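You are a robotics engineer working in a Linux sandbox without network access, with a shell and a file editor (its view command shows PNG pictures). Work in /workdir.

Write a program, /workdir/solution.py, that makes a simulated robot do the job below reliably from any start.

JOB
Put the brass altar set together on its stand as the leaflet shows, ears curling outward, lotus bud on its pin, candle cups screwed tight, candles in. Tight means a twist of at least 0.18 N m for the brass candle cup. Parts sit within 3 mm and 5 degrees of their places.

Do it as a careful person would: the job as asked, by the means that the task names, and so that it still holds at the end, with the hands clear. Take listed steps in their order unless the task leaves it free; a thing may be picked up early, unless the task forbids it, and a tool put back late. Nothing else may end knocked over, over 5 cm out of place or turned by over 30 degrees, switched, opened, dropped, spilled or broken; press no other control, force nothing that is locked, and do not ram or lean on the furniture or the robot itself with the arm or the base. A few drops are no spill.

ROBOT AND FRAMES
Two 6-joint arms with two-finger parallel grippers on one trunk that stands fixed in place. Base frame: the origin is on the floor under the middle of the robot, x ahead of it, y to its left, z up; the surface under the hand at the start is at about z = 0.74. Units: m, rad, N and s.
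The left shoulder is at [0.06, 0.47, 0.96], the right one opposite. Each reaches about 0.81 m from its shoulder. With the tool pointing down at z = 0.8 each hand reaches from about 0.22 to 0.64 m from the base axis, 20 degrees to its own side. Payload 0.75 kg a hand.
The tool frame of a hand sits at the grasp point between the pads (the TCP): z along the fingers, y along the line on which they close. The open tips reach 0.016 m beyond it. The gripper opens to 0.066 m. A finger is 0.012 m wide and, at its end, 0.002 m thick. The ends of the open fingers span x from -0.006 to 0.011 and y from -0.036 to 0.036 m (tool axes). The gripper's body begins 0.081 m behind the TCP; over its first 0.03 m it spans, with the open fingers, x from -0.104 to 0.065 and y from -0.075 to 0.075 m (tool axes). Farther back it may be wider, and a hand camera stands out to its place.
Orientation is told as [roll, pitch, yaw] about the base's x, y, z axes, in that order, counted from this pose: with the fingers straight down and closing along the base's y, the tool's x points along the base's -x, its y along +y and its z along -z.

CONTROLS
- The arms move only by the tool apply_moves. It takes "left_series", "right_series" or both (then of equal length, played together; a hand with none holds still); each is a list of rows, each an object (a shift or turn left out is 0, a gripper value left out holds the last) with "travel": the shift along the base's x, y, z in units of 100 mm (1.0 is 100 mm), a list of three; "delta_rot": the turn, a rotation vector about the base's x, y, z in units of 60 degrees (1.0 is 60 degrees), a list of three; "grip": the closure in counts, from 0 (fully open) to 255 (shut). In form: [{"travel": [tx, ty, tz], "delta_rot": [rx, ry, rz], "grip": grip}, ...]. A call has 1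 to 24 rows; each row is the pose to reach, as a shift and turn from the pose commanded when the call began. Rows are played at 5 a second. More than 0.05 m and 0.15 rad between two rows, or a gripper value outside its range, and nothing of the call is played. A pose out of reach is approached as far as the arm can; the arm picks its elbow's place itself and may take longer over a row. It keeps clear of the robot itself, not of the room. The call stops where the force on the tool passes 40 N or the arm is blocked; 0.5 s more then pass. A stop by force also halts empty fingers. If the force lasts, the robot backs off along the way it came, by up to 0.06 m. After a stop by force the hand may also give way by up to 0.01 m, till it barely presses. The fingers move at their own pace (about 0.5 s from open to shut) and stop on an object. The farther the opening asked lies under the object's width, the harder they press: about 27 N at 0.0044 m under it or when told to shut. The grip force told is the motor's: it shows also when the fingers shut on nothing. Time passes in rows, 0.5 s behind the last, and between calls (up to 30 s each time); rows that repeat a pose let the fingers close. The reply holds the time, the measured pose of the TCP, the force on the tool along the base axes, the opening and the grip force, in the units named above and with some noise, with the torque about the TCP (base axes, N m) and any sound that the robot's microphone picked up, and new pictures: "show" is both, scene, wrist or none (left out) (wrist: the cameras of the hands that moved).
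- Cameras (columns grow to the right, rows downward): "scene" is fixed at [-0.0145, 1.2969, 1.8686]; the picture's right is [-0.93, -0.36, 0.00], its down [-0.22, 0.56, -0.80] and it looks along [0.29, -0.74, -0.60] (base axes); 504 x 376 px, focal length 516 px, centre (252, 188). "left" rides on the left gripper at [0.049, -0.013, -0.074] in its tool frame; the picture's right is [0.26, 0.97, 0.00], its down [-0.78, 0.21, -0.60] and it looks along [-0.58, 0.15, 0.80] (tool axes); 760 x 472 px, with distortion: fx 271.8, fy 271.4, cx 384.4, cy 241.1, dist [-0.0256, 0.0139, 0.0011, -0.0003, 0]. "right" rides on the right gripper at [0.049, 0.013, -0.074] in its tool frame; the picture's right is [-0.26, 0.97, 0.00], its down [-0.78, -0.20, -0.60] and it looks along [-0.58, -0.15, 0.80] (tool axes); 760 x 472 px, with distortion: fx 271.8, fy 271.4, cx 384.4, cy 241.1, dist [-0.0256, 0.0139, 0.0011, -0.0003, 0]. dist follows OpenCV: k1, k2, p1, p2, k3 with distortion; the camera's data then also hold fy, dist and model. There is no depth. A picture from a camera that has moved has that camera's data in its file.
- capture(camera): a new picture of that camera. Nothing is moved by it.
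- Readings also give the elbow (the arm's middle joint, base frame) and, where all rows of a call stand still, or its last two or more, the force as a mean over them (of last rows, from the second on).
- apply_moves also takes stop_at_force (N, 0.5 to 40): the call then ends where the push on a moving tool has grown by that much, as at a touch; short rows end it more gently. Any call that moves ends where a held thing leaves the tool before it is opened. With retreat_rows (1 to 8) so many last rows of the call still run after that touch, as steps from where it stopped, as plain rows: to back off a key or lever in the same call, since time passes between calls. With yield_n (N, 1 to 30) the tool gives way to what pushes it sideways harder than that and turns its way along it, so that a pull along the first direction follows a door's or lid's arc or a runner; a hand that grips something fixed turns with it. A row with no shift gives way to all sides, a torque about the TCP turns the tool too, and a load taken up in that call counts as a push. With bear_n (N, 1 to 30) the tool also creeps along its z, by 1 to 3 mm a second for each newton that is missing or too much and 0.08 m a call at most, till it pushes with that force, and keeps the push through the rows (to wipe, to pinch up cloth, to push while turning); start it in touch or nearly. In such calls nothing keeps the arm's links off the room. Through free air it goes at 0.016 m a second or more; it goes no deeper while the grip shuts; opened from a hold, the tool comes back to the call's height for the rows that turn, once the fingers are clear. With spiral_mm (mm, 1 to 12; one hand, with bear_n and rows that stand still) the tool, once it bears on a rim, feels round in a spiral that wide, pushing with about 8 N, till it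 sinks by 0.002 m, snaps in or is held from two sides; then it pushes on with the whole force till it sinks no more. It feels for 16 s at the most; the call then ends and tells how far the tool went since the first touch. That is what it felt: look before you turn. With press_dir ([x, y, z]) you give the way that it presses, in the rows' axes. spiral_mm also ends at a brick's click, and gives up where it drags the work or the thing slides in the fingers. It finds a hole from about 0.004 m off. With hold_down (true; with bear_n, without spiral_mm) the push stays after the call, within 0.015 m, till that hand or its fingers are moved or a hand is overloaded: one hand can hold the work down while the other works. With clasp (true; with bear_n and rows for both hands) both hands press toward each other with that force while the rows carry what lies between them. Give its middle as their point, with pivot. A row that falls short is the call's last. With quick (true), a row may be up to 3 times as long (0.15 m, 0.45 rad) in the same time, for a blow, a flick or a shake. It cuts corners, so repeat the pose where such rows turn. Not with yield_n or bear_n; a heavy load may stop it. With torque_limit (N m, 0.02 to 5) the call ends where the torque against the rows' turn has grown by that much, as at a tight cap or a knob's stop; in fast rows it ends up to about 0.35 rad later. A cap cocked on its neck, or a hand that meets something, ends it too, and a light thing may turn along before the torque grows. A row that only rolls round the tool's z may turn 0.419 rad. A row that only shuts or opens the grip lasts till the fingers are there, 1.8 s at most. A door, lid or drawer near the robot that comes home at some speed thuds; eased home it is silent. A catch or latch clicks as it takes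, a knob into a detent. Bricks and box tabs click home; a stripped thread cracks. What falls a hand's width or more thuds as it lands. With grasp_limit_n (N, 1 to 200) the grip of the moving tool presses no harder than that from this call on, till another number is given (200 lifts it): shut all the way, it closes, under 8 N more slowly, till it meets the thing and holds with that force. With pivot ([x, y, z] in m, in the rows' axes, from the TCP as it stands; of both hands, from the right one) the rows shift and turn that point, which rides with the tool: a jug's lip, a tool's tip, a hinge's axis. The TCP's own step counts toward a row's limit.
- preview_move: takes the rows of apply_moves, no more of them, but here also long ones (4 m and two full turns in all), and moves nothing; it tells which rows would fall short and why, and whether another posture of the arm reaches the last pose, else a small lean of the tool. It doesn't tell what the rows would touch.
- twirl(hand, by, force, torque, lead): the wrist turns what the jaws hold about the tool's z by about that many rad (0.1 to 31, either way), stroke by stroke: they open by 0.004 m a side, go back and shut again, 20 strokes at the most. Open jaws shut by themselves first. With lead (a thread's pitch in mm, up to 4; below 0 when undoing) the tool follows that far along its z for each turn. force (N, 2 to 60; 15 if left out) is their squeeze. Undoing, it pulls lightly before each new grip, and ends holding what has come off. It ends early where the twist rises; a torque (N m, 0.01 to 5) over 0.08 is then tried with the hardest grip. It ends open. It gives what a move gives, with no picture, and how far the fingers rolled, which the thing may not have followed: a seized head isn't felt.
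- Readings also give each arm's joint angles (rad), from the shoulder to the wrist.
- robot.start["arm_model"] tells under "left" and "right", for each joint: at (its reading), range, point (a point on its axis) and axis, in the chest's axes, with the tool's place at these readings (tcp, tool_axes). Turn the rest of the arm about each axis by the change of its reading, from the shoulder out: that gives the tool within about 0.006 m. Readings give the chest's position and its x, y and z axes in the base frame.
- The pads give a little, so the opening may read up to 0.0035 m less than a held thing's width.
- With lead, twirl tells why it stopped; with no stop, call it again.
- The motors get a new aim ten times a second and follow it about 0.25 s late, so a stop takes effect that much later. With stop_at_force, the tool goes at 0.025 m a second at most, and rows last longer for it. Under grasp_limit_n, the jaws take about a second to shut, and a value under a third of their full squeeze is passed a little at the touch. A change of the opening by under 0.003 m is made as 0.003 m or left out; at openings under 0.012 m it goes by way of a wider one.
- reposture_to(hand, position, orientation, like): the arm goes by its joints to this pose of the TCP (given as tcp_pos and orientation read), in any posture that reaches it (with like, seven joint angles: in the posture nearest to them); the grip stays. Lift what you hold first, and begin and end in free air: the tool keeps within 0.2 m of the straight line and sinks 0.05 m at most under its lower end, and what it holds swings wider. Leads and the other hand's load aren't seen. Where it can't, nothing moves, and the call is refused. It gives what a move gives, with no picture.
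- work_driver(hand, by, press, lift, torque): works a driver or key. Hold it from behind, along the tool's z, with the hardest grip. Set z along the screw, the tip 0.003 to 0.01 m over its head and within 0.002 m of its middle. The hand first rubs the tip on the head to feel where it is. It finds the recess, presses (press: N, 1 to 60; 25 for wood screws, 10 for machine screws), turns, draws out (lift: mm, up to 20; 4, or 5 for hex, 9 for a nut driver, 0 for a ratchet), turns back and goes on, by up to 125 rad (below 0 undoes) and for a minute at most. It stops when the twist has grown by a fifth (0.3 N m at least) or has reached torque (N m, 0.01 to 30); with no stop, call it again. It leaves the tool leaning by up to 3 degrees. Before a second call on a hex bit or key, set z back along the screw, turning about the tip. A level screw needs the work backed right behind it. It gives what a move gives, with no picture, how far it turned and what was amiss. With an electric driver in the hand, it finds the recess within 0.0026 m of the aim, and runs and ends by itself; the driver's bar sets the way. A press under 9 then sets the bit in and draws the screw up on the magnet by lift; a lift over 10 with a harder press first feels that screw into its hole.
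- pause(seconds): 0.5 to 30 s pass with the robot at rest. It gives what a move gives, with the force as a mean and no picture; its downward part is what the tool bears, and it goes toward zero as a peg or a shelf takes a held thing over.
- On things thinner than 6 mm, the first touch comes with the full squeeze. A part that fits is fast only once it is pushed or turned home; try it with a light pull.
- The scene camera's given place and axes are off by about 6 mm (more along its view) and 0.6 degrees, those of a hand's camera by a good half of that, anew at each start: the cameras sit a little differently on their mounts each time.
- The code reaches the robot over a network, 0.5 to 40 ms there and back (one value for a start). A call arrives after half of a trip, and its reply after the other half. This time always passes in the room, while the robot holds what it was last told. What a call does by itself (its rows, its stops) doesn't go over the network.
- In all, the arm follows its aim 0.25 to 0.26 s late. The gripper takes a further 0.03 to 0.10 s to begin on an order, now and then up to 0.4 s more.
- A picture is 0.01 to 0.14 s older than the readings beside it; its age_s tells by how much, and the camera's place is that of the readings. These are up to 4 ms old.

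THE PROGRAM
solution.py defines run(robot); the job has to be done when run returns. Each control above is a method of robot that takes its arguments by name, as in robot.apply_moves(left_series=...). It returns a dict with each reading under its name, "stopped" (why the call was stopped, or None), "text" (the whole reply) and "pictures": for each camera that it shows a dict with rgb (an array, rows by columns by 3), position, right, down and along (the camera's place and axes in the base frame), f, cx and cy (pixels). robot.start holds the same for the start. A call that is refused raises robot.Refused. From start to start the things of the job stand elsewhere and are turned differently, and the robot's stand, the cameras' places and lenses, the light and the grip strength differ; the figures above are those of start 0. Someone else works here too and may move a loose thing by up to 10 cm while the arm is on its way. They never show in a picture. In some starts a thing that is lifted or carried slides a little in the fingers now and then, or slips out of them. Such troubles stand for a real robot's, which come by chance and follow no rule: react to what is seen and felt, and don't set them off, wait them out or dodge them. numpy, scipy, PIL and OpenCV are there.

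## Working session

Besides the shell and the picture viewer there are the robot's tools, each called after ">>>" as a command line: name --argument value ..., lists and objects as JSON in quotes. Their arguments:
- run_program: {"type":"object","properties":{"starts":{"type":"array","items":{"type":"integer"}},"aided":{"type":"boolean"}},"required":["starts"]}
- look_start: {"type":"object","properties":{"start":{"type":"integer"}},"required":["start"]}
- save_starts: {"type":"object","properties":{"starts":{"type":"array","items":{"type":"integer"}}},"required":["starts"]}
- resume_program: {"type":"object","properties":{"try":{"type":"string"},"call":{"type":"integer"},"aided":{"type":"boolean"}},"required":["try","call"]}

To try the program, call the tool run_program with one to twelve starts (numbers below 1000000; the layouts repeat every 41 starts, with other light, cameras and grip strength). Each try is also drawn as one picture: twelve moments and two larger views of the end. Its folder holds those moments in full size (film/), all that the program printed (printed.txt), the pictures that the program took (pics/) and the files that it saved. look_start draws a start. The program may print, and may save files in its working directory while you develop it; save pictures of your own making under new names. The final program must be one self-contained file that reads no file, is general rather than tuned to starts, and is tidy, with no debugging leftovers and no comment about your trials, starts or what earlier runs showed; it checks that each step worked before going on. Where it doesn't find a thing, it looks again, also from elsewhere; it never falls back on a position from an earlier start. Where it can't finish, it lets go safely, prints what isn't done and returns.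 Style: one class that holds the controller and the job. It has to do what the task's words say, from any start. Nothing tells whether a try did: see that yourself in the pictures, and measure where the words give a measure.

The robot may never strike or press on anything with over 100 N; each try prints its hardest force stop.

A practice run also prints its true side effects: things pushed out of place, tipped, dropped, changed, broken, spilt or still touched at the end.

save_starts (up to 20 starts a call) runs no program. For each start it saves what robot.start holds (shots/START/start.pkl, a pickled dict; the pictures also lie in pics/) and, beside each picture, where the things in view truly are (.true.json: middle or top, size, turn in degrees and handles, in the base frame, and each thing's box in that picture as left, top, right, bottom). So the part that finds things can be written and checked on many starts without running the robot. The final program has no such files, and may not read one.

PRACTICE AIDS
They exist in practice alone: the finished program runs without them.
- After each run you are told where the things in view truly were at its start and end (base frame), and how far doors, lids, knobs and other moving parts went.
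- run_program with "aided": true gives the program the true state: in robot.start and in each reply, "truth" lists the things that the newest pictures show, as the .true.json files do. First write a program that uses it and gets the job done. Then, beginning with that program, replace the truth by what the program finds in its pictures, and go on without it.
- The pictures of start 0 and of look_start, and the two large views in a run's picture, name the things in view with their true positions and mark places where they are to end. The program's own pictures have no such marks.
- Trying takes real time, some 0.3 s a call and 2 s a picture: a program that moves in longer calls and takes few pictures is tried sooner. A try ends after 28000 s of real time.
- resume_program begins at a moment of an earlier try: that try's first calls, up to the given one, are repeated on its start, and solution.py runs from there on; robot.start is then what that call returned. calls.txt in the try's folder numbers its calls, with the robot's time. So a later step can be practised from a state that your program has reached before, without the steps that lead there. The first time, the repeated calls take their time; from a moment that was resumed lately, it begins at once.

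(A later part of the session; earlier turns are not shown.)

```bash
cd /workdir && wc -l src/*.py && cat src/g_plan.py
```

```text
  191 src/a_head.py
  143 src/b_shapes.py
  343 src/c_vision.py
  165 src/d_grasps.py
  160 src/e_estimate.py
  201 src/f_find.py
  194 src/g_plan.py
  111 src/h_motion.py
  256 src/i_work.py
   68 src/j_job.py
 1832 total

    # ------------------------------------------------------------ planning

    def finished(self, kind):
        """The poses that the parts of a kind have in the finished set."""
        if kind == 'stand':
            return [place_of(self.stand)]
        return [pose @ local for pose in self.finished(MOUNTS[kind][0]) for local in mounts(kind)]

    def obstacles(self, without=(), built=()):
        """What stands in the way, with the kinds in `built` thought of as already in their places."""
        return (self.scenery([*without, *(thing for thing in self.things if thing.kind in built)]) + self.fixtures
                + self.suspects + [(self.shapes[kind], pose) for kind in built for pose in self.finished(kind)])

    def path_costs(self, arm, paths, openings, obstacles, weight=0.0):
        """Costs of straight paths (paths, waypoints) of the tool."""
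        costs, openings = np.full(len(paths), UNFIT), np.broadcast_to(openings, paths.shape[:2])
        fit = np.nonzero((hand_centres(paths[:, 2], openings[:, 2])[..., 2] - HAND.radii).min(1) > TABLE)[0]
        if len(fit):
            q = joints_for(arm, paths[fit], joints_for(arm, paths[fit, paths.shape[1] // 2])[:, None])
            costs[fit] = strain(arm, q, weight)
            fit, q = fit[costs[fit] < UNFIT], q[costs[fit] < UNFIT]
        if len(fit):
            gaps = clearances(*arm_spheres(arm, q, openings[fit]), obstacles, 0.015).min(-1)
            costs[fit] = np.where((gaps < 0.5 * MM).any(0), UNFIT, costs[fit] + 2 * ((1 - gaps / 0.015) ** 3).sum(0))
        return costs

    def handlings(self, arm, thing, pose, rise, grasps=None, built=()):
        """For each grasp, the least cost of taking or leaving the thing at a pose, and the tool's path for it."""
        grasps = grasps or self.grasps[thing.kind]
        tools = pose @ grasps.turns[:, None] @ grasps.poses
        upward = UP - tools[..., :3, 1] * tools[..., 2:3, 1] - 0.01 * tools[..., :3, 2]
        aways = [-tools[..., :3, 2]] + [upward / norm(upward, axis=-1, keepdims=True)] * (thing.kind != 'ear')
        paths = np.concatenate([handling_path(tools, away, rise) for away in aways])
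        widths = np.tile(grasps.widths, len(paths))[:, None]
        costs = self.path_costs(arm, paths.reshape(-1, 6, 4, 4), np.where(np.arange(6) < 3, open_for(widths), widths),
                                self.obstacles([thing], built), WEIGHTS[thing.kind]).reshape(paths.shape[:2])
        costs[len(tools):] += 0.3
        return costs.min(0), paths[costs.argmin(0), np.arange(costs.shape[1])]

    def mounted(self, kind):
        return [thing for thing in self.things if thing.kind == kind and thing.done]

    def loose(self, kinds=ORDER):
        return [thing for thing in self.things if thing.kind in kinds and not thing.done]

    def seats(self, kind):
        """The free places for parts of a kind, each on its parent, with the depth to which a part goes in."""
        seats = [Record(parent=parent, local=local, depth=MOUNTS[kind][3] * MM, final=True)
                 for parent in self.mounted(MOUNTS[kind][0]) for local in mounts(kind)]
        return [seat for seat in seats
                if all(norm(gap(place_of(thing), place_of(seat))[:3]) > 0.02 for thing in self.mounted(kind))]

    def best_move(self, thing, takes, seat):
        """The cheapest way to bring a thing to a seat in one grasp, given each arm's ways to take it."""
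        moves = [Record(cost=UNFIT)]
        for arm, (costs, paths) in takes:
            if costs.min() < UNFIT:
                leave = self.handlings(arm, thing, place_of(seat), seat.depth + HOVER)[0]
                total = costs + leave + self.grasps[thing.kind].dislikes
                i = total.argmin()
                moves.append(Record(cost=total[i], thing=thing, arm=arm, grasp=i, path=paths[i], seat=seat))
        return min(moves, key=cost_of)

    def takes(self, thing, pose, built=()):
        return [(arm, self.handlings(arm, thing, pose, LIFT, built=built)) for arm in self.arms]

    def free_spots(self, thing):
        """Places on the table with room for the thing, the roomiest and best within reach of both arms first."""
        spots = self.table[(self.table[:, 0] < 0.66) & (abs(self.table[:, 1]) < 0.4)]
        width = norm(thing.shape.corners[:, :2], axis=1).max() + (0.025 if tumbled(thing) else 0.008 * (thing.kind == 'ear'))
        room = clearances(spots[:, None] + (TABLE + 0.015) * UP, np.array([width]), self.obstacles([thing]), 0.05).min(0)
        reach = np.max([norm(spots[:, :2] - arm.shoulder[:2], axis=1) for arm in self.arms], 0)
        chosen = []
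        for i in np.argsort(reach - 2 * room):
            if room[i] > 0.01 and all(norm(spots[i] - spot) > 0.04 for spot in chosen):
                chosen.append(spots[i])
        return chosen

    def halts(self, thing):
        """Groups of places at which a thing can be set down on its way: the holder's slots, then spots on the table."""
        taken = [place_of(other)[:3, 3] for other in self.things if other.kind == 'ear' and other is not thing]
        for holder in [other for other in self.things if other.kind == 'holder' and thing.kind == 'ear']:
            slots = [Record(parent=holder, local=upright(x * MM, 0, HOLDER_TOP * MM, yaw), depth=EAR_PEG * MM, final=False)
                     for x in SLOTS for yaw in (0, np.pi)]
            yield [slot for slot in slots if all(norm(place_of(slot)[:3, 3] - place) > 0.02 for place in taken)]
        for spot in self.free_spots(thing)[:40:4 if tumbled(thing) else 1]:
            yield [Record(parent=None, local=shifted(rest, spot), depth=0.0, final=False) for rest in ways_down(thing)]

    def best_relay(self, thing, takes, seat=None):
        """The cheapest way to set a thing down where it can be taken anew and, given its seat, brought there."""
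        best, dislikes = Record(cost=UNFIT), self.grasps[thing.kind].dislikes
        leaves = [dislikes + (self.handlings(arm, thing, place_of(seat), seat.depth + HOVER)[0] if seat else 0)
                  for arm in self.arms]
        for tried, halts in enumerate(self.halts(thing)):
            if best.cost < 3 + tried / 2:
                break
            for halt in halts:
                ways = self.takes(thing, place_of(halt))
                onward = min((costs + leave).min() for (_, (costs, _)), leave in zip(ways, leaves))
                if tumbled(thing):
                    rise, fall = (halt.local - place_of(thing))[2, 2], 1 - halt.local[2, 2]
                    onward = 3 * fall + min(onward, 15 + 15 * fall if rise > 0.3 else 40 + 5 * fall)
                for (arm, (costs, paths)), (_, (there, _)) in zip(takes, ways):
                    total = costs + there + dislikes + onward
                    i = total.argmin()
                    if total[i] < best.cost:
                        best = Record(cost=total[i], thing=thing, arm=arm, grasp=i, path=paths[i], seat=halt)
        best.cost += RELAY_COST / 2
        return best

    def next_move(self, kind):
        """Shares the loose parts of a kind out among their seats and tells the best move to make now."""
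        parts, seats = self.loose([kind]), self.seats(kind)
        if not parts:
            raise RuntimeError(f'the next {kind} does not show')
        takes = [self.takes(part, place_of(part)) for part in parts]
        moves = [[self.best_move(part, ways, seat) for seat in seats] for part, ways in zip(parts, takes)]
        for with_relays in (False, True):
            costs = np.array([[move.cost + 3 * norm(gap(place_of(part), place_of(seat))[:3])
                               for move, seat in zip(row, seats)] for row, part in zip(moves, parts)])
            chosen = [moves[i][j] for i, j in zip(*linear_sum_assignment(costs))]
            if with_relays or max(move.cost for move in chosen) < RELAY_COST:
                break
            moves = [[min(move, self.best_relay(part, ways, seat), key=cost_of) if move.cost > RELAY_COST else move
                      for move, seat in zip(row, seats)] for row, part, ways in zip(moves, parts, takes)]
        move = min(chosen, key=cost_of)
        if move.cost >= UNFIT:
            raise RuntimeError(f'no way found to bring the next {kind} to its place')
        return move

    def early_move(self, thing):
        """A move that fetches a thing out from where the parts mounted before it would block it; None if not needed."""
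        def effort(takes):
            return min((costs + self.grasps[thing.kind].dislikes).min() for _, (costs, _) in takes)

        later = effort(self.takes(thing, place_of(thing), ORDER[:ORDER.index(thing.kind)]))
        if later > RELAY_COST:
            takes = self.takes(thing, place_of(thing))
            if effort(takes) < min(later - RELAY_COST / 2, UNFIT / 2):
                move = self.best_relay(thing, takes)
                return move if move.cost < UNFIT else None

    def best_stroke(self, cup):
        """The arm, the half angle and the middle tool pose of the best stroke about a cup's axis."""
        grasps, strokes, place = self.grasps['cup'], [], place_of(cup)[:3, 3]
        holds = (grasps.turns[:, None] @ grasps.poses[grasps.dislikes < 2]).reshape(-1, 4, 4)
        entries = handling_path(upright(*place) @ holds, -holds[:, :3, 2], 0)[:, :3]
        for arm, half in itertools.product(self.arms, np.array([110, 80, 60, 42, 30]) * DEG):
            sweeps = upright(*place, np.linspace(half, -half, 7)) @ holds[:, None]
            costs = np.max([self.path_costs(arm, paths, open_for(grasps.widths[0]), self.obstacles([cup]))
                            for paths in (entries, sweeps)], 0) + 3 / half + 5 * norm(holds[:, :2, 2], axis=1)
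            i = costs.argmin()
            strokes.append(Record(cost=costs[i], cup=cup, arm=arm, half=half, hold=holds[i], path=entries[i]))
        if min(map(cost_of, strokes)) >= UNFIT:
            raise RuntimeError('no way found to turn the cup')
        return min(strokes, key=cost_of)

    def room(self, arm, q):
        """For joint readings: how far the hand and what it holds are from everything, and where a fingertip is."""
        centres, radii = arm_spheres(arm, q, np.full(len(q), arm.opening))
        if arm.held:
            corners = arm.held.shape.corners[::7 if arm.held.kind in TURNED else 1]
            centres = np.concatenate([centres, carry(true_pose(arm, q) @ arm.held.local, corners)], 1)
            radii = np.r_[radii, np.zeros(len(corners))]
        gaps = clearances(centres, radii, self.obstacles([arm.held]), BERTH).min(0)
        return np.minimum(gaps, (centres[..., 2] - radii).min(1) - TABLE), centres[:, 0]

    def route(self, arm, goal):
        """Joint waypoints to `goal` that keep clear of everything, and keep a load low for as long as they can."""
        def crowding(q):
            gaps, tips = self.room(arm, q)
            wanted = np.minimum((end_gaps - 2 * MM + 0.15 * norm(tips[:, None] - ends, axis=2)).min(1), BERTH - MM)
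            return np.maximum(wanted - gaps, 0) / np.maximum(wanted, 8 * MM)

        nodes = np.vstack([arm.q, goal, stations(arm, goal)])
        end_gaps, ends = self.room(arm, nodes[:2])
        nodes = nodes[crowding(nodes) < 0.3]
        heights = np.maximum(true_pose(arm, nodes)[:, 2, 3] - ends[:, 2].min(), 0) * bool(arm.held)
        costs = (abs(nodes[:, None] - nodes).max(2) + 0.5) * (1 + 12 * (heights[:, None] + heights))
        checked = set()
        while True:
            way, previous = [1], dijkstra(costs, indices=0, return_predecessors=True)[1]
            while way[0]:
                way.insert(0, previous[way[0]])
            legs = set(zip(way, way[1:])) - checked
            if not legs:
                return nodes[way[1:]]
            for i, j in legs:
                q = np.linspace(nodes[i], nodes[j], int((abs(nodes[j] - nodes[i]) / ROUTE_STEPS).max()) + 2)
                hoisted = (overload(arm, q, arm.weight) > 0).mean() * max(q[0, 1] - q[-1, 1], 0)
                worst = crowding(q).max()
                costs[i, j] += 20 * worst + 200 * worst ** 3 + 8 * hoisted / DEG
            checked |= legs
```

```bash
cd /workdir && cat src/d_grasps.py
```

```text
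# ---------------------------------------------------------------- grasps and the room that a hand needs

ORDER = ('bell', 'vase', 'pan', 'neck', 'cup', 'pot', 'ear', 'lid', 'bud', 'candle')
STACK = {'bell': 36, 'vase': 66, 'pan': 111, 'neck': 126, 'cup': 150}
MOUNTS = {  # what a part sits on, its places along that, its height over it, and how deep it goes in (mm)
    **{kind: ('stand', (-ROD_SPAN, ROD_SPAN), height, ROD_TOP - height) for kind, height in STACK.items()},
    'pot': ('stand', (0,), 30, 8.8), 'ear': ('pot', (-SOCKET_SPAN, SOCKET_SPAN), SOCKET_TOP, EAR_PEG),
    'lid': ('pot', (0,), 67, 7), 'bud': ('lid', (0,), 39.4, 10.6), 'candle': ('cup', (0,), 16, 18)}
WEIGHTS = dict(zip(ORDER, (2.9, 1.9, 1.9, 0.6, 1.1, 5.3, 0.7, 2.5, 0.9, 0.1)))
ROUND_GRIPS = {  # heights on a part's axis at which the pads take it, the best first, and its width (mm)
    'bell': ((5, 28), 46), 'vase': ((25, 31, 42), 34), 'pan': ((13,), 58), 'neck': ((12.5, 20), 24),
    'cup': ((14, 24), 31), 'bud': ((16, 21), 27), 'candle': ((42,), 13), 'lid': ((35,), 22)}
BACK_OFF, LIFT, HOVER, BERTH = 55 * MM, 45 * MM, 20 * MM, 31 * MM
ROUTE_STEPS = np.array([1.5, 1.5, 2, 4, 4, 8]) * DEG
FULL_SQUEEZE, WAX_SQUEEZE = 200, 14
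UNFIT, RELAY_COST, TIGHT, OPEN, PATIENCE, STEPS = 100.0, 7.0, 0.18, 0.066, 5, 40
PARK = np.array([0, -15, 100, 0, 75, 0]) * DEG
TOUR = (  # the left tool's place, tilt, inward heading and roll for each picture of the table; mirrored for the right
    (0.37, 0.17, 1, -20, -20, -10), (0.33, 0.24, 1, -15, 30, 0), (0.39, 0.28, 1, -25, 40, -10),
    (0.35, 0.21, 1, -25, 80, -10), (0.48, 0.27, 1, -20, 70, 10), (0.48, 0.25, 1, -25, 90, -30),
    (0.44, 0.40, 1, -15, 60, -30), (0.40, 0.28, 1.02, 25, 55, 0))
PAD, PAD_END = np.array([2, 0, 9.5]), np.array([2, 0, 12])
STEP_UNITS = np.repeat([MM, DEG], 3)
IN_HAND = np.array([1.5, 0.6, 1.5, 1, 3, 1.5]) * STEP_UNITS
CREEP = np.array([0.5, 0.2, 0.5, 0.3, 1.5, 0.3]) * STEP_UNITS
SLIDE = np.array([5, 1, 5, 4, 14, 4]) * STEP_UNITS
SPIRAL = np.array([0.65 * MM * k ** 0.5 * euler('Z', 3.14 * k ** 0.5)[:, 0] for k in range(1, 31)]).reshape(-1, 3, 3)


def count_of(kind):
    return 1 if kind in ('holder', 'pot', 'lid', 'bud') else 2


def mounts(kind):
    """The poses that parts of a kind have on what they sit on."""
    _, places, height, _ = MOUNTS[kind]
    return [upright(x * MM, 0, height * MM, np.pi * (x < 0)) for x in places]


def pad_grasp(point, closing, approach, pad=PAD):
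    """The tool pose that lays a point of the pads, given in mm, on a point of a part."""
    axes = np.c_[np.cross(closing, approach), closing, approach]
    return frame((point - axes @ pad) * MM, axes)


def make_grasps(kind):
    """Tool poses in the part's frame, with the part's width and a dislike for each."""
    grasps = []
    if kind in ROUND_GRIPS:
        heights, width = ROUND_GRIPS[kind]
        ways = [(tilt * DEG, height, PAD, ((tilt - 40) * DEG) ** 2 + 2 * rank) for rank, height in enumerate(heights)
                for tilt in [0, 12, 22, 30, 37, 44, 51, 58] + [68, 78] * (kind == 'candle')]
        ways += [(tilt * DEG, heights[0], PAD_END if kind == 'candle' else PAD, 3.5)
                 for tilt in range(-165, 181, 15) if kind != 'lid' or abs(tilt) <= 90]
        for (tilt, height, pad, dislike), heading in itertools.product(ways, range(0, 180, 15 if kind == 'lid' else 180)):
            _, closing, approach = pointing(tilt, heading * DEG).T
            tips_clear = 3.5 + 30 * (kind == 'lid') + 5.8 * np.cos(tilt) + 5.1 * abs(np.sin(tilt))
            grasps.append((pad_grasp(max(height, tips_clear) * UP, closing, approach, pad), width, dislike))
        if kind in ('vase', 'neck', 'cup', 'bud'):
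            length = TURNED[kind][0][-1][-1][1]
            grasps += [(pad_grasp(length / 2 * UP, side * UP, np.array([1, 0, 0])), length, 5) for side in (-1, 1)]
    elif kind == 'pot':
        for tilt in np.arange(-40, 41, 10) * DEG:
            _, closing, approach = pointing(tilt, 0).T
            grasps.append((pad_grasp(np.array([0, 0, 57]), closing, approach, PAD_END), 55, tilt ** 2))
        for tilt, side in itertools.product(np.arange(0, 41, 10) * DEG, (-1, 1)):
            _, closing, approach = pointing(tilt, side * np.pi / 2).T
            point = np.array([46.6, side * 10 * np.sin(tilt), 55 + 7 * np.sin(tilt)])
            grasps.append((pad_grasp(point, closing, approach, PAD_END), 21, 2.5))
    else:
        normal, along, side = euler('Y', 23 * DEG)[:, 0], euler('Y', 23 * DEG)[:, 2], np.array([0, 1, 0])
        for sign, angle in itertools.product((-1, 1), np.arange(-105, 106, 15) * DEG):
            approach = np.sin(angle) * side - np.cos(angle) * along
            inset = np.sign(angle) * 4.5 * abs(np.sin(2 * angle))
            grasps.append((pad_grasp(np.array([4.8, -inset, 18.1]), sign * normal, approach), 11, 0.3))
            if abs(angle) < 70 * DEG:
                pose = pad_grasp(np.array([4.8, 0, 18.1]), sign * side, pointing(angle, 0)[:, 2])
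                curl_hides_peg = pose[0, 0] > 0
                grasps.append((pose, 16, 0.3 * angle ** 2 + 2 * curl_hides_peg))
    poses, widths, dislikes = map(np.array, zip(*grasps))
    yaws = np.arange(0, 360, 7.5 if kind in TURNED else 360 if kind == 'ear' else 180) * DEG
    return Record(poses=poses, widths=widths * MM, dislikes=dislikes, turns=upright(0, 0, 0, yaws))


def hand_spheres():
    """Spheres that fill the shut hand: centres, radii, and the side to which each moves as the hand opens."""
    spheres = []
    for z, side in itertools.product((14.5, 10, 5, 0, -7, -15, -25, -37, -51, -68), (-1, 1)):
        radius = min(1.2 + 0.17 * (15 - z), 10)
        low, high = max(-4 - 0.34 * (15 - z), -27) + radius, min(9 + 0.22 * (15 - z), 25) - radius
        spheres += [(x, side * (radius + 0.099 * (15 - z)), z, radius, side) for x in np.linspace(low, high, 3)]
    spheres += [(0, y, -98, 24, 0) for y in (-56, -28, 0, 28, 56)]
    spheres += [(x, y, z, radius, 0) for y in (-12, 12)
                for x, z, radius in ((48, -92, 24), (24, -100, 24), (-40, -112, 25), (-80, -113, 28))]
    spheres += [(0, 0, z, 45, 0) for z in (-135, -170, -205)]
    spheres = np.array(spheres, float)
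    return Record(centres=spheres[:, :3] * MM, radii=spheres[:, 3] * MM, sides=spheres[:, 4])


HAND = hand_spheres()


def hand_centres(tools, openings):
    return carry(tools, HAND.centres + np.multiply.outer(np.multiply.outer(openings, HAND.sides), [0, 0.5, 0]))


def arm_spheres(arm, q, openings):
    """Centres and radii of spheres on the hand and the forearm."""
    tools = true_pose(arm, q)
    wrist = tools[..., :3, 3] - arm.hand * tools[..., :3, 2]
    fore = euler('ZY', q[..., 0], q[..., 1] + q[..., 2])[..., 2]
    forearm = wrist[..., None, :] - fore[..., None, :] * np.array([0.05, 0.1, 0.16])[:, None]
    return np.concatenate([hand_centres(tools, openings), forearm], -2), np.r_[HAND.radii, [0.04] * 3]


def clearances(centres, radii, obstacles, far=0.03):
    """For each obstacle, the least distance of each set of spheres from it, up to `far`."""
    gaps = []
    for shape, pose in obstacles:
        points = (centres - pose[:3, 3]) @ pose[:3, :3]
        low, high = shape.corners.min(0), shape.corners.max(0)
        near = (abs(points - (low + high) / 2) < (high - low) / 2 + radii[:, None] + far).all(-1)
        distance = np.full(near.shape, np.inf)
        distance[near] = distance_to(shape, points[near])
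        gaps.append(np.minimum((distance - radii).min(-1), far))
    return np.array(gaps)


def strain(arm, q, weight):
    """How awkward joint paths (paths, waypoints, joints) are for straight moves; UNFIT where they can't be done."""
    bend, pitch = q[..., 2] - arm.crank, abs(q[..., 4])
    margin = np.minimum(q - arm.limits[0], arm.limits[1] - q).min(-1)
    unfit = ((bend < 16 * DEG) | (bend > 150 * DEG) | (pitch < 12 * DEG) | (margin < 0)).any(-1)
    unfit |= (abs(np.diff(q[..., 3::2], axis=-2)) > 55 * DEG).any((-2, -1))
    cost = (np.maximum(50 * DEG - bend, 0) / (25 * DEG)) ** 2 + (np.maximum(bend - 120 * DEG, 0) / (20 * DEG)) ** 2
    cost += (np.maximum(30 * DEG - pitch, 0) / (14 * DEG)) ** 2 + 0.1 * (q[..., 3] ** 2 + q[..., 5] ** 2)
    cost += (np.maximum(8 * DEG - margin, 0) / (7 * DEG)) ** 2
    return np.where(unfit, UNFIT, cost.max(-1) + np.interp(overload(arm, q, weight).max(-1), (-0.4, 0.2, 3), (0, 1.5, 4)))


def handling_path(tools, away, rise):
    """The waypoints of a grasp or a release: along `away` while empty, straight up and down while loaded."""
    empty = [shifted(tools, share * BACK_OFF * away) for share in (1, 0.45, 0)]
    return np.stack(empty + [shifted(tools, share * rise * UP) for share in (0.3, 0.65, 1)], -3)


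def stations(arm, goal):
    """Joint readings that a way to `goal` may lead through: over and beside the straight way, or easing the shoulder."""
    line = np.linspace(arm.q, goal, 3)
    poses = true_pose(arm, line)
    ends = poses[::2, 2, 3]
    shifts = np.array([(x, y, z) for x, y in ((0, 0), (0.1, 0), (-0.1, 0), (0, 0.1), (0, -0.1))
                       for z in (*ends, 0.87, 0.94, 1.01, 1.08) if z >= ends.min()])
    q = joints_for(arm, shifted(poses, shifts[:, None] - poses[:, :3, 3] * UP), line).reshape(-1, 6)
    if overload(arm, arm.q, arm.weight) > 0:
        eased = arm.q + lattice((15, 15), (0, 1), (30, 10), (0, 1), (90, 18), (0, 1)) * DEG
        eased = eased[(eased[:, 2] < arm.q[2]) & ((overload(arm, eased, arm.weight) < 0) | (eased[:, 4] == arm.q[4]))]
        q = np.vstack([q, eased])
    return q[((q > arm.limits[0] + 3 * DEG) & (q < arm.limits[1])).all(1) & (q[:, 2] > arm.crank + 8 * DEG)]


def open_for(width):
    return np.minimum(width + 16 * MM, OPEN)
```

```bash
cd /workdir && cat src/h_motion.py src/i_work.py src/j_job.py
```

```text
    # ------------------------------------------------------------ moving an arm

    def read(self, reply):
        self.reply = reply
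        for arm in self.arms:
            arm.opening = reply[arm.side + '_opening']
            self.locate(arm, read_arm(arm, reply)[0])

    def halted(self, arm):
        """Tells whether the last call was stopped, and takes the aim back if so."""
        if self.reply['stopped']:
            arm.aim = arm.q + joint_lags(arm, arm.q)[0]
            if arm.held and 'left the tool' in self.reply['stopped']:
                raise RuntimeError(f'the {arm.held.kind} has slipped')
        return bool(self.reply['stopped'])

    def play(self, arm, aims, grip=None, **options):
        """Sends joint aims as rows; tells whether they all ran."""
        aims = np.reshape(aims, (-1, 6))
        stride = gap(forward(arm, aims), forward(arm, np.vstack([arm.aim, aims[:-1]])))
        counts = np.maximum(norm(stride[:, :3], axis=1) / 0.04, norm(stride[:, 3:], axis=1) / 0.12).astype(int) + 1
        aims = np.vstack([np.linspace(a, b, n + 1)[1:] for a, b, n in zip([arm.aim, *aims], aims, counts)])
        for part in np.array_split(aims, (len(aims) + 23) // 24):
            rows = [dict(travel=(step[:3] * 10).tolist(), delta_rot=(step[3:] / (60 * DEG)).tolist(),
                         **({} if grip is None else dict(grip=int(grip))))
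                    for step in gap(forward(arm, part), forward(arm, arm.aim))]
            self.read(self.robot.apply_moves(**{arm.side + '_series': rows}, **options))
            arm.aim = part[-1]
            if self.halted(arm) or 'out of reach' in self.reply['text']:
                return False
        return True

    def lead(self, arm, path):
        """Aims that lie ahead of a joint path by each joint's friction and sag, and the joints' last senses."""
        sense = np.clip(np.diff(np.vstack([arm.q, path]), axis=0) * len(path) / (0.08 * DEG), -1, 1)
        sag, friction = joint_lags(arm, path)
        return np.clip(path + sag + sense * friction, *arm.limits), sense[-1]

    def learn_lags(self, arm, miss, sense, moved):
        """Kalman update of each joint's sag and friction beyond the model, from how far it fell short of its goal."""
        arm.lag_spread += LAG_DOUBT[:, None] ** 2 * np.diag([1, 0.3]) * (0.02 + min(moved, 1))
        rows = np.c_[np.ones(6), sense]
        gain = (arm.lag_spread * rows[:, None]).sum(2)
        total = (gain * rows).sum(1) + joint_lags(arm, arm.q)[1] ** 2 * (0.1 + 2 * (1 - abs(sense)))
        change = gain * (np.clip(miss, -DEG, DEG) / total)[:, None]
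        arm.lags = np.clip(arm.lags + change, -3 * LAG_DOUBT, 3 * LAG_DOUBT)
        arm.lag_spread -= gain[:, :, None] * gain[:, None] / total[:, None, None]

    def load(self, arm, thing):
        """Notes what the hand holds; what was learnt of the lags under another load no longer holds."""
        arm.held, arm.weight = thing, WEIGHTS[thing.kind] if thing else 0.0
        arm.lags, arm.lag_spread = np.zeros((6, 2)), LAG_DOUBT[:, None] ** 2 * np.eye(2)

    def swing(self, arm, q):
        """Goes to joint readings by the joints; a swing that is refused is made in short ones, or in rows."""
        moved, ((aim,), sense) = norm(q - arm.q), self.lead(arm, q[None])
        pose, like = forward(arm, aim), np.zeros(7)
        like[arm.index] = aim * arm.sense
        try:
            self.read(self.robot.reposture_to(
                hand=arm.side, position=pose[:3, 3].tolist(), like=like.tolist(),
                orientation=Rotation.from_matrix(pose[:3, :3] @ pointing(0, 0).T).as_euler('xyz').tolist()))
        except self.robot.Refused:
            if moved > 12 * DEG:
                for via in np.linspace(arm.q, q, 4)[1:]:
                    self.swing(arm, via)
                return
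            self.play(arm, np.linspace(arm.aim, aim, 7)[1:])
            aim = inverse(arm, pose, arm.q)
        arm.aim = aim
        if self.halted(arm):
            raise RuntimeError(f'the {arm.side} arm has met something')
        self.learn_lags(arm, q - arm.q, sense, moved)

    def follow(self, arm, poses, free=True):
        """Leads the tool through true poses; where it is free of contact, the joints' lags are learnt."""
        path = sparing_joints(arm, poses)
        moved, (aims, sense) = norm(path[-1] - arm.q), self.lead(arm, path)
        ran = self.play(arm, aims)
        if ran and free:
            self.learn_lags(arm, path[-1] - arm.q, sense, moved)
        return ran

    def glide(self, arm, goal, free=True):
        way = gap(goal, arm.local)
        count = int(max(norm(way[:3]) / 0.01, norm(way[3:]) / 0.08)) + 1
        return self.follow(arm, nudged(arm.local, np.linspace(0, way, count + 1)[1:]), free)

    def settle(self, arm, goal, within):
        for _ in range(3):
            self.glide(arm, goal)
            if norm(gap(goal, arm.local)[:3]) < within:
                break

    def travel(self, arm, goal):
        """Goes to joint readings round everything, in swings short enough to stay near the straight line."""
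        for q in self.route(arm, goal):
            for via in np.linspace(arm.q, q, int(abs(q - arm.q).max() / (50 * DEG)) + 2)[1:]:
                self.swing(arm, via)

    def park(self, arms):
        for arm in arms:
            if abs(arm.q - PARK).max() > 5 * DEG:
                self.travel(arm, PARK)

    def make_way(self, arm):
        self.park([other for other in self.arms if other is not arm])

    def grip(self, arm, opening, squeeze=FULL_SQUEEZE):
        self.play(arm, [arm.aim] * 2, grip=255 * (1 - opening / OPEN), grasp_limit_n=squeeze)

    # ------------------------------------------------------------ looking

    def snap(self, arm):
        self.play(arm, arm.aim, show='wrist')
        return self.take_view(arm)

    def glance(self, arm, without=None):
        """A new picture, by which the estimate has been corrected."""
        view = self.snap(arm)
        for thing in self.things:
            if thing is not without and norm(place_of(thing)[:3, 3] - view.pose[:3, 3]) < 0.4:
                self.observe(view, thing)
        return view

    def look(self, arm, target, slack=None):
        """Tells whether a new picture shows the target where it is thought to be."""
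        return self.observe(self.glance(arm, target), target, 0.27, slack).taken

    def inspect(self, shape, pose):
        """Close pictures of a thing from several sides."""
        point = carry(pose, shape.middle[None])[0]
        arm, views = min(self.arms, key=lambda arm: norm(arm.shoulder - point)), []
        axes = pointing(*lattice((30, 15), (180, 15)).T * DEG)
        tools = frame(point - (0.05 + shape.radius) * axes[..., 2], axes)
        eyes = (tools @ arm.camera.local)[:, :3, 3]
        costs = self.path_costs(arm, np.stack([tools] * 3, 1), OPEN, self.obstacles())
        self.make_way(arm)
        while len(views) < 4 and costs.min() < UNFIT:
            self.travel(arm, joints_for(arm, tools[costs.argmin()]))
            views.append(self.glance(arm))
            costs += 12 * np.exp(-(norm(eyes - eyes[costs.argmin()], axis=1) / 0.1) ** 2)
        return views

    def tour(self, arm):
        """Pictures of the table from all round; each survey takes them from other places."""
        side, views = np.sign(arm.shoulder[1]), []
        shift = 0.025 * np.array([np.sin(2 * self.surveys), np.sin(4 * self.surveys), min(self.surveys, 1)])
        self.make_way(arm)
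        for x, y, z, tilt, heading, roll in TOUR:
            axes = pointing(tilt * DEG, -side * heading * DEG, -side * roll * DEG)
            self.travel(arm, inverse(arm, frame(shift + (x, side * y, z), axes)))
            if arm.opening < OPEN - 3 * MM:
                self.grip(arm, OPEN)
            views.append(self.snap(arm))
        return views

    def survey(self):
        """Finds whatever is not where it was thought to be; the first time, also the cameras' places and the table."""
        views = [self.snap(arm) for arm in self.arms]
        views += [view for arm in self.arms for view in self.tour(arm)]
        first, self.surveys = not self.surveys, self.surveys + 1
        afresh = first or self.setbacks == PATIENCE - 1
        self.forget(*(thing for thing in self.things if thing.kind == 'holder' or (afresh and not thing.done)))
        for arm in self.arms if first else []:
            self.calibrate_camera(arm, [view for view in views if view.arm is arm])
        self.find_stand(views)
        if not afresh:
            self.refine(views)
        self.find_parts(views, () if afresh else self.fallen if self.setbacks < 2 else ORDER)
        self.find_seated(views)
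        if first:
            self.map_table(views)
        if self.unfound(ORDER):
            self.find_strays(views)
        self.suspects = []
        self.read(self.reply)

    # ------------------------------------------------------------ taking and leaving parts

    def approach(self, arm, thing, path, width):
        """Brings the open fingers round a thing, along a path that is corrected by looking; tells the last pose."""
        self.make_way(arm)
        self.travel(arm, joints_for(arm, path[0], joints_for(arm, path[2])))
        self.grip(arm, open_for(width))
        path = inv(place_of(thing)) @ path
        for waypoint in path[:2]:
            self.glide(arm, place_of(thing) @ waypoint)
            if not thing.done:
                self.loosen(thing, doubt(1.5, 0, 0, 1.5))
            if not self.look(arm, thing):
                raise RuntimeError(f'the {thing.kind} is not where it was')
        self.glide(arm, place_of(thing) @ shifted(path[2], 0.3 * gap(path[1], path[2])[:3]))
        self.settle(arm, place_of(thing) @ path[2], 1.6 * MM)
        return path[2]

    def pick(self, move):
        arm, thing, socket = move.arm, move.thing, move.thing.parent
        grasp = self.approach(arm, thing, move.path, self.grasps[thing.kind].widths[move.grasp])
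        self.grip(arm, 0, WAX_SQUEEZE if thing.kind == 'candle' else FULL_SQUEEZE)
        if arm.opening < 3 * MM:
            raise RuntimeError(f'the fingers missed the {thing.kind}')
        hold = inv(arm.local) @ place_of(thing)
        hold[1, 3] -= (hold @ grasp)[1, 3]
        self.restate(thing, arm.local @ hold, IN_HAND, arm)
        self.load(arm, thing)
        start = arm.local
        if socket:
            self.draw_out(arm)
        for share in (1,) if socket else (0.5, 1):
            self.glide(arm, shifted(start, share * (LIFT if socket else BERTH) * UP), free=share == 1)
        self.check_hold(arm)
        if socket and socket.kind == 'holder' and self.look(arm, socket, doubt(4, 12, 8, 4)):
            if place_of(socket)[2, 3] > TABLE + 7 * MM:
                self.glide(arm, start, free=False)
                self.let_go(arm, socket, BACK_OFF * UP)
                raise RuntimeError(f'the holder hangs on the {thing.kind}')

    def draw_out(self, arm):
        """Draws the held part out of its hole, upright and rocking, so that a light holder does not hang on it."""
        pose, count = place_of(arm.held), np.arange(22)
        rocks = 2.5 * DEG * np.sin(0.9 * count)[:, None] * euler('Z', 0.25 * count)[:, :, 0]
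        steps = np.c_[np.outer(np.maximum(count - 2, 0), MM * UP), np.cross(pose[:3, 2], UP) + rocks]
        self.follow(arm, nudged(pose, steps) @ inv(arm.held.local), free=False)

    def check_hold(self, arm):
        self.loosen(arm.held, CREEP)
        if arm.opening < 3 * MM or not self.look(arm, arm.held, SLIDE):
            raise RuntimeError(f'the {arm.held.kind} has slipped')

    def lower(self, arm, goal, depth):
        """Lowers the held part toward the tool's goal until it meets something; tells the height left."""
        lag = 3.5 * MM + give(arm) * (3.5 + arm.weight / 2)
        height = left = arm.local[2, 3] - goal[2, 3]
        while True:
            sliding = height > 14 * MM and left < min(depth - 10 * MM, height + 4 * MM)
            height -= 8 * MM if sliding else 3 * MM
            self.glide(arm, shifted(goal, height * UP), free=False)
            left = arm.local[2, 3] - goal[2, 3]
            if left - height > lag + 3 * MM * sliding or height < -lag - 2 * MM:
                return left

    def rub(self, arm, goal):
        """Rubs the held part on what it has met, in a widening spiral; tells the shift at which it sank, if it did."""
        top = arm.local[2, 3]
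        pressed = shifted(goal, (top - goal[2, 3] - 3.5 * MM - 1.5 * give(arm)) * UP)
        for arc in SPIRAL:
            self.follow(arm, shifted(pressed, arc), free=False)
            if arm.local[2, 3] < top - 2 * MM:
                return (arm.local - goal)[:3, 3] * (1 - UP)

    def release_path(self, arm, seat):
        """The cost and the tool's path for leaving the held part at a seat, where the fingertips may just touch down."""
        thing, spare = arm.held, 3 * MM * UP
        hold = Record(poses=inv(thing.local)[None], widths=np.array([arm.opening]), turns=self.grasps[thing.kind].turns)
        (cost,), (path,) = self.handlings(arm, thing, shifted(place_of(seat), spare), seat.depth + HOVER, hold)
        return cost, shifted(path, -spare)

    def insert(self, arm, seat, rest):
        """Brings the held part down into its seat, feeling for the mouth if need be; tells whether it went in."""
        def seated():
            return place_of(seat) @ rest @ inv(arm.held.local)

        self.glide(arm, shifted(seated(), (seat.depth + 10 * MM) * UP))
        self.check_hold(arm)
        goal, home = seated(), np.clip(seat.depth / 2, 3.5 * MM, 7 * MM)
        self.settle(arm, shifted(goal, (seat.depth + 3 * MM) * UP), 1.2 * MM)
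        left = self.lower(arm, goal, seat.depth)
        for _ in range(3):
            shift = self.rub(arm, goal) if seat.parent and left > home else None
            if shift is None:
                break
            left = self.lower(arm, shifted(goal, shift), seat.depth)
        self.look(arm, arm.held, SLIDE)
        miss = gap(place_of(arm.held), place_of(seat))
        threaded = arm.held.kind in THREADED and miss[2] < min(seat.depth - 8 * MM, 0.04) and norm(miss[:2]) < 4 * MM
        if miss[2] < home or threaded:
            return True
        self.glide(arm, shifted(goal, (seat.depth + HOVER) * UP), free=False)
        self.check_hold(arm)
        return False

    def put(self, arm, seat):
        """Leaves the held part at a seat; the way there is planned anew whenever the part has turned in the fingers."""
        thing = arm.held
        for yaw in np.array([0, 0, 4, -4, 0]) * DEG:
            (cost, path), hold = self.release_path(arm, seat), thing.local
            if cost >= UNFIT:
                raise RuntimeError(f'the {thing.kind} sits badly in the fingers')
            rest = inv(place_of(seat)) @ path[2] @ hold @ upright(0, 0, 0, yaw)
            self.travel(arm, joints_for(arm, path[5], joints_for(arm, path[2])))
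            self.check_hold(arm)
            if thing.local[:3, 2] @ hold[:3, 2] > np.cos(6 * DEG) and self.insert(arm, seat, rest):
                break
        else:
            raise RuntimeError(f'the {thing.kind} does not go in')
        self.let_go(arm, seat.parent, gap(path[0], path[2])[:3])
        if seat.final and thing.kind in THREADED:
            thing.local = seat.local

    def confirm(self, thing):
        """Counts a part as in place if it sits close to a seat; any other is taken up again."""
        pose, near = place_of(thing), 9 * MM if thing.kind in THREADED else 4.5 * MM
        for seat in self.seats(thing.kind):
            if norm(gap(pose, place_of(seat))[:3]) < near and (thing.kind in THREADED or pose[2, 2] > np.cos(7 * DEG)):
                thing.done, thing.seat = True, seat
                if thing.kind in STACK:
                    self.restate(thing, place_of(seat), doubt(0.2, 3 if thing.kind == 'cup' else 0.3, 0.3), seat.parent)

    def let_go(self, arm, parent, away):
        thing = arm.held
        self.load(arm, None)
        self.glide(arm, arm.local, free=False)
        self.restate(thing, place_of(thing), doubt(1.5, 2, 3, 3), parent)
        self.grip(arm, open_for(arm.opening))
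        start = arm.local
        for share in (0.45, 1):
            self.glide(arm, shifted(start, share * away))

    def set_aside(self, arm):
        """Sets whatever the hand still holds down on a free spot of the table."""
        thing = arm.held
        if arm.opening < 3 * MM:
            self.lose(thing)
            return self.load(arm, None)
        ways = ways_down(thing)
        level = ways[:, 2, :3] @ place_of(thing)[2, :3]
        halts = [Record(parent=None, local=shifted(rest, spot), depth=0.015)
                 for spot in self.free_spots(thing)[:24] for rest in ways[level > level.max() - 0.5]]
        _, path = min((self.release_path(arm, halt) for halt in halts),
                      key=lambda way: way[0] + abs(joints_for(arm, way[1][2], arm.q) - arm.q).max())
        self.travel(arm, joints_for(arm, path[5], joints_for(arm, path[2])))
        self.lower(arm, path[2], 0.05)
        self.let_go(arm, None, gap(path[0], path[2])[:3])

    # ------------------------------------------------------------ screwing

    def wind(self, stroke, start, end):
        """Turns the tool about the cup's axis from one angle of the stroke to another; tells the twist then felt."""
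        arm, angles = stroke.arm, np.linspace(start, end, int(abs(end - start) / 0.11) + 2)[1:]
        self.follow(arm, upright(*place_of(stroke.cup)[:3, 3], angles) @ stroke.hold, free=end > start)
        return self.reply[arm.side + '_torque'] @ arm.local[:3, 2] / arm.local[2, 2]

    def screw(self, cup):
        """Runs a cup down its thread stroke by stroke, in small steps once the twist rises, until it is tight."""
        stroke, width = self.best_stroke(cup), self.grasps['cup'].widths[0]
        arm, angle, turned, strained, twists = stroke.arm, 0.0, 0.0, 0.0, [0.04]
        self.approach(arm, cup, stroke.path, width)
        while turned < 7 * 2 * np.pi and cup.twist < 1.5 * TIGHT and (cup.twist < 1.15 * TIGHT or strained < 60 * DEG):
            if turned == 0 or angle < 3 * DEG - stroke.half:
                self.grip(arm, open_for(width))
                self.wind(stroke, angle, stroke.half)
                self.grip(arm, 0)
                angle = stroke.half
            idle = min(np.median(twists), 0.07)
            rising = max(twists[-3:]) - idle > 0.07
            step = min((7 if rising else 28) * DEG, angle + stroke.half)
            twists.append(self.wind(stroke, angle, angle - step))
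            angle, turned, strained = angle - step, turned + step, (strained + step) * rising
            cup.twist = max(twists[-8:]) - idle if turned > 2 * np.pi else 0.0
        self.grip(arm, open_for(width))
        self.wind(stroke, angle, 0)
        self.glide(arm, stroke.path[0])
        self.loosen(self.stand, doubt(3, 0, 0, 1.2))
        self.restate(cup, place_of(cup.seat), doubt(0.2, 1.5, 0.3), self.stand)
        self.look(arm, cup)

    # ------------------------------------------------------------ the whole job

    def make(self, move):
        self.pick(move)
        self.put(move.arm, move.seat)
        if move.thing.kind != 'ear' and move.seat.local[2, 2] < 0.99:
            self.lose(move.thing)
            self.survey()
        elif self.look(move.arm, move.thing, doubt(5, 5, 8, 8)):
            self.confirm(move.thing)
        else:
            raise RuntimeError(f'the {move.thing.kind} is not where it was left')

    def step(self):
        """Takes the leaflet's next step; tells whether there was one."""
        for kind in ORDER:
            for cup in self.mounted(kind):
                if kind == 'cup' and cup.twist < TIGHT:
                    self.screw(cup)
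                    return True
            if self.seats(kind):
                self.make(self.next_move(kind))
                return True
        return False

    def clear_hands(self):
        for arm in self.arms:
            if arm.held:
                self.set_aside(arm)
            if self.reply[arm.side + '_finger_force'] > 3:
                self.grip(arm, open_for(arm.opening))

    def work(self):
        """Frees the hands, looks at the table anew and works through what is left of the leaflet."""
        self.clear_hands()
        self.survey()
        for move in filter(None, map(self.early_move, self.loose())):
            self.make(move)
        if all(self.step() for _ in range(STEPS)):
            raise RuntimeError('the parts do not stay in their places')

    def withdraw(self):
        self.clear_hands()
        self.park(self.arms)

    def persist(self, task):
        """Begins a task again after each trouble, until several tries in a row have brought no more parts into place."""
        most, self.setbacks = 0, 0
        while self.setbacks < PATIENCE:
            try:
                return task()
            except (RuntimeError, self.robot.Refused) as trouble:
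                print('Trouble:', trouble)
            count = sum(thing.done for thing in self.things)
            most, self.setbacks = max(most, count), 0 if count > most else self.setbacks + 1

    def assemble(self):
        self.persist(self.work)
        self.persist(self.withdraw)
        missing = [kind for kind in ORDER if len(self.mounted(kind)) < count_of(kind)]
        loose = ['cup not tight' for cup in self.mounted('cup') if cup.twist < TIGHT]
        undone = [f'{kind} not in its place' for kind in missing] + loose
        print('Not done: ' + ', '.join(undone) + '.' if undone else 'The altar set stands complete.')


def run(robot):
    AltarJob(robot).assemble()
```

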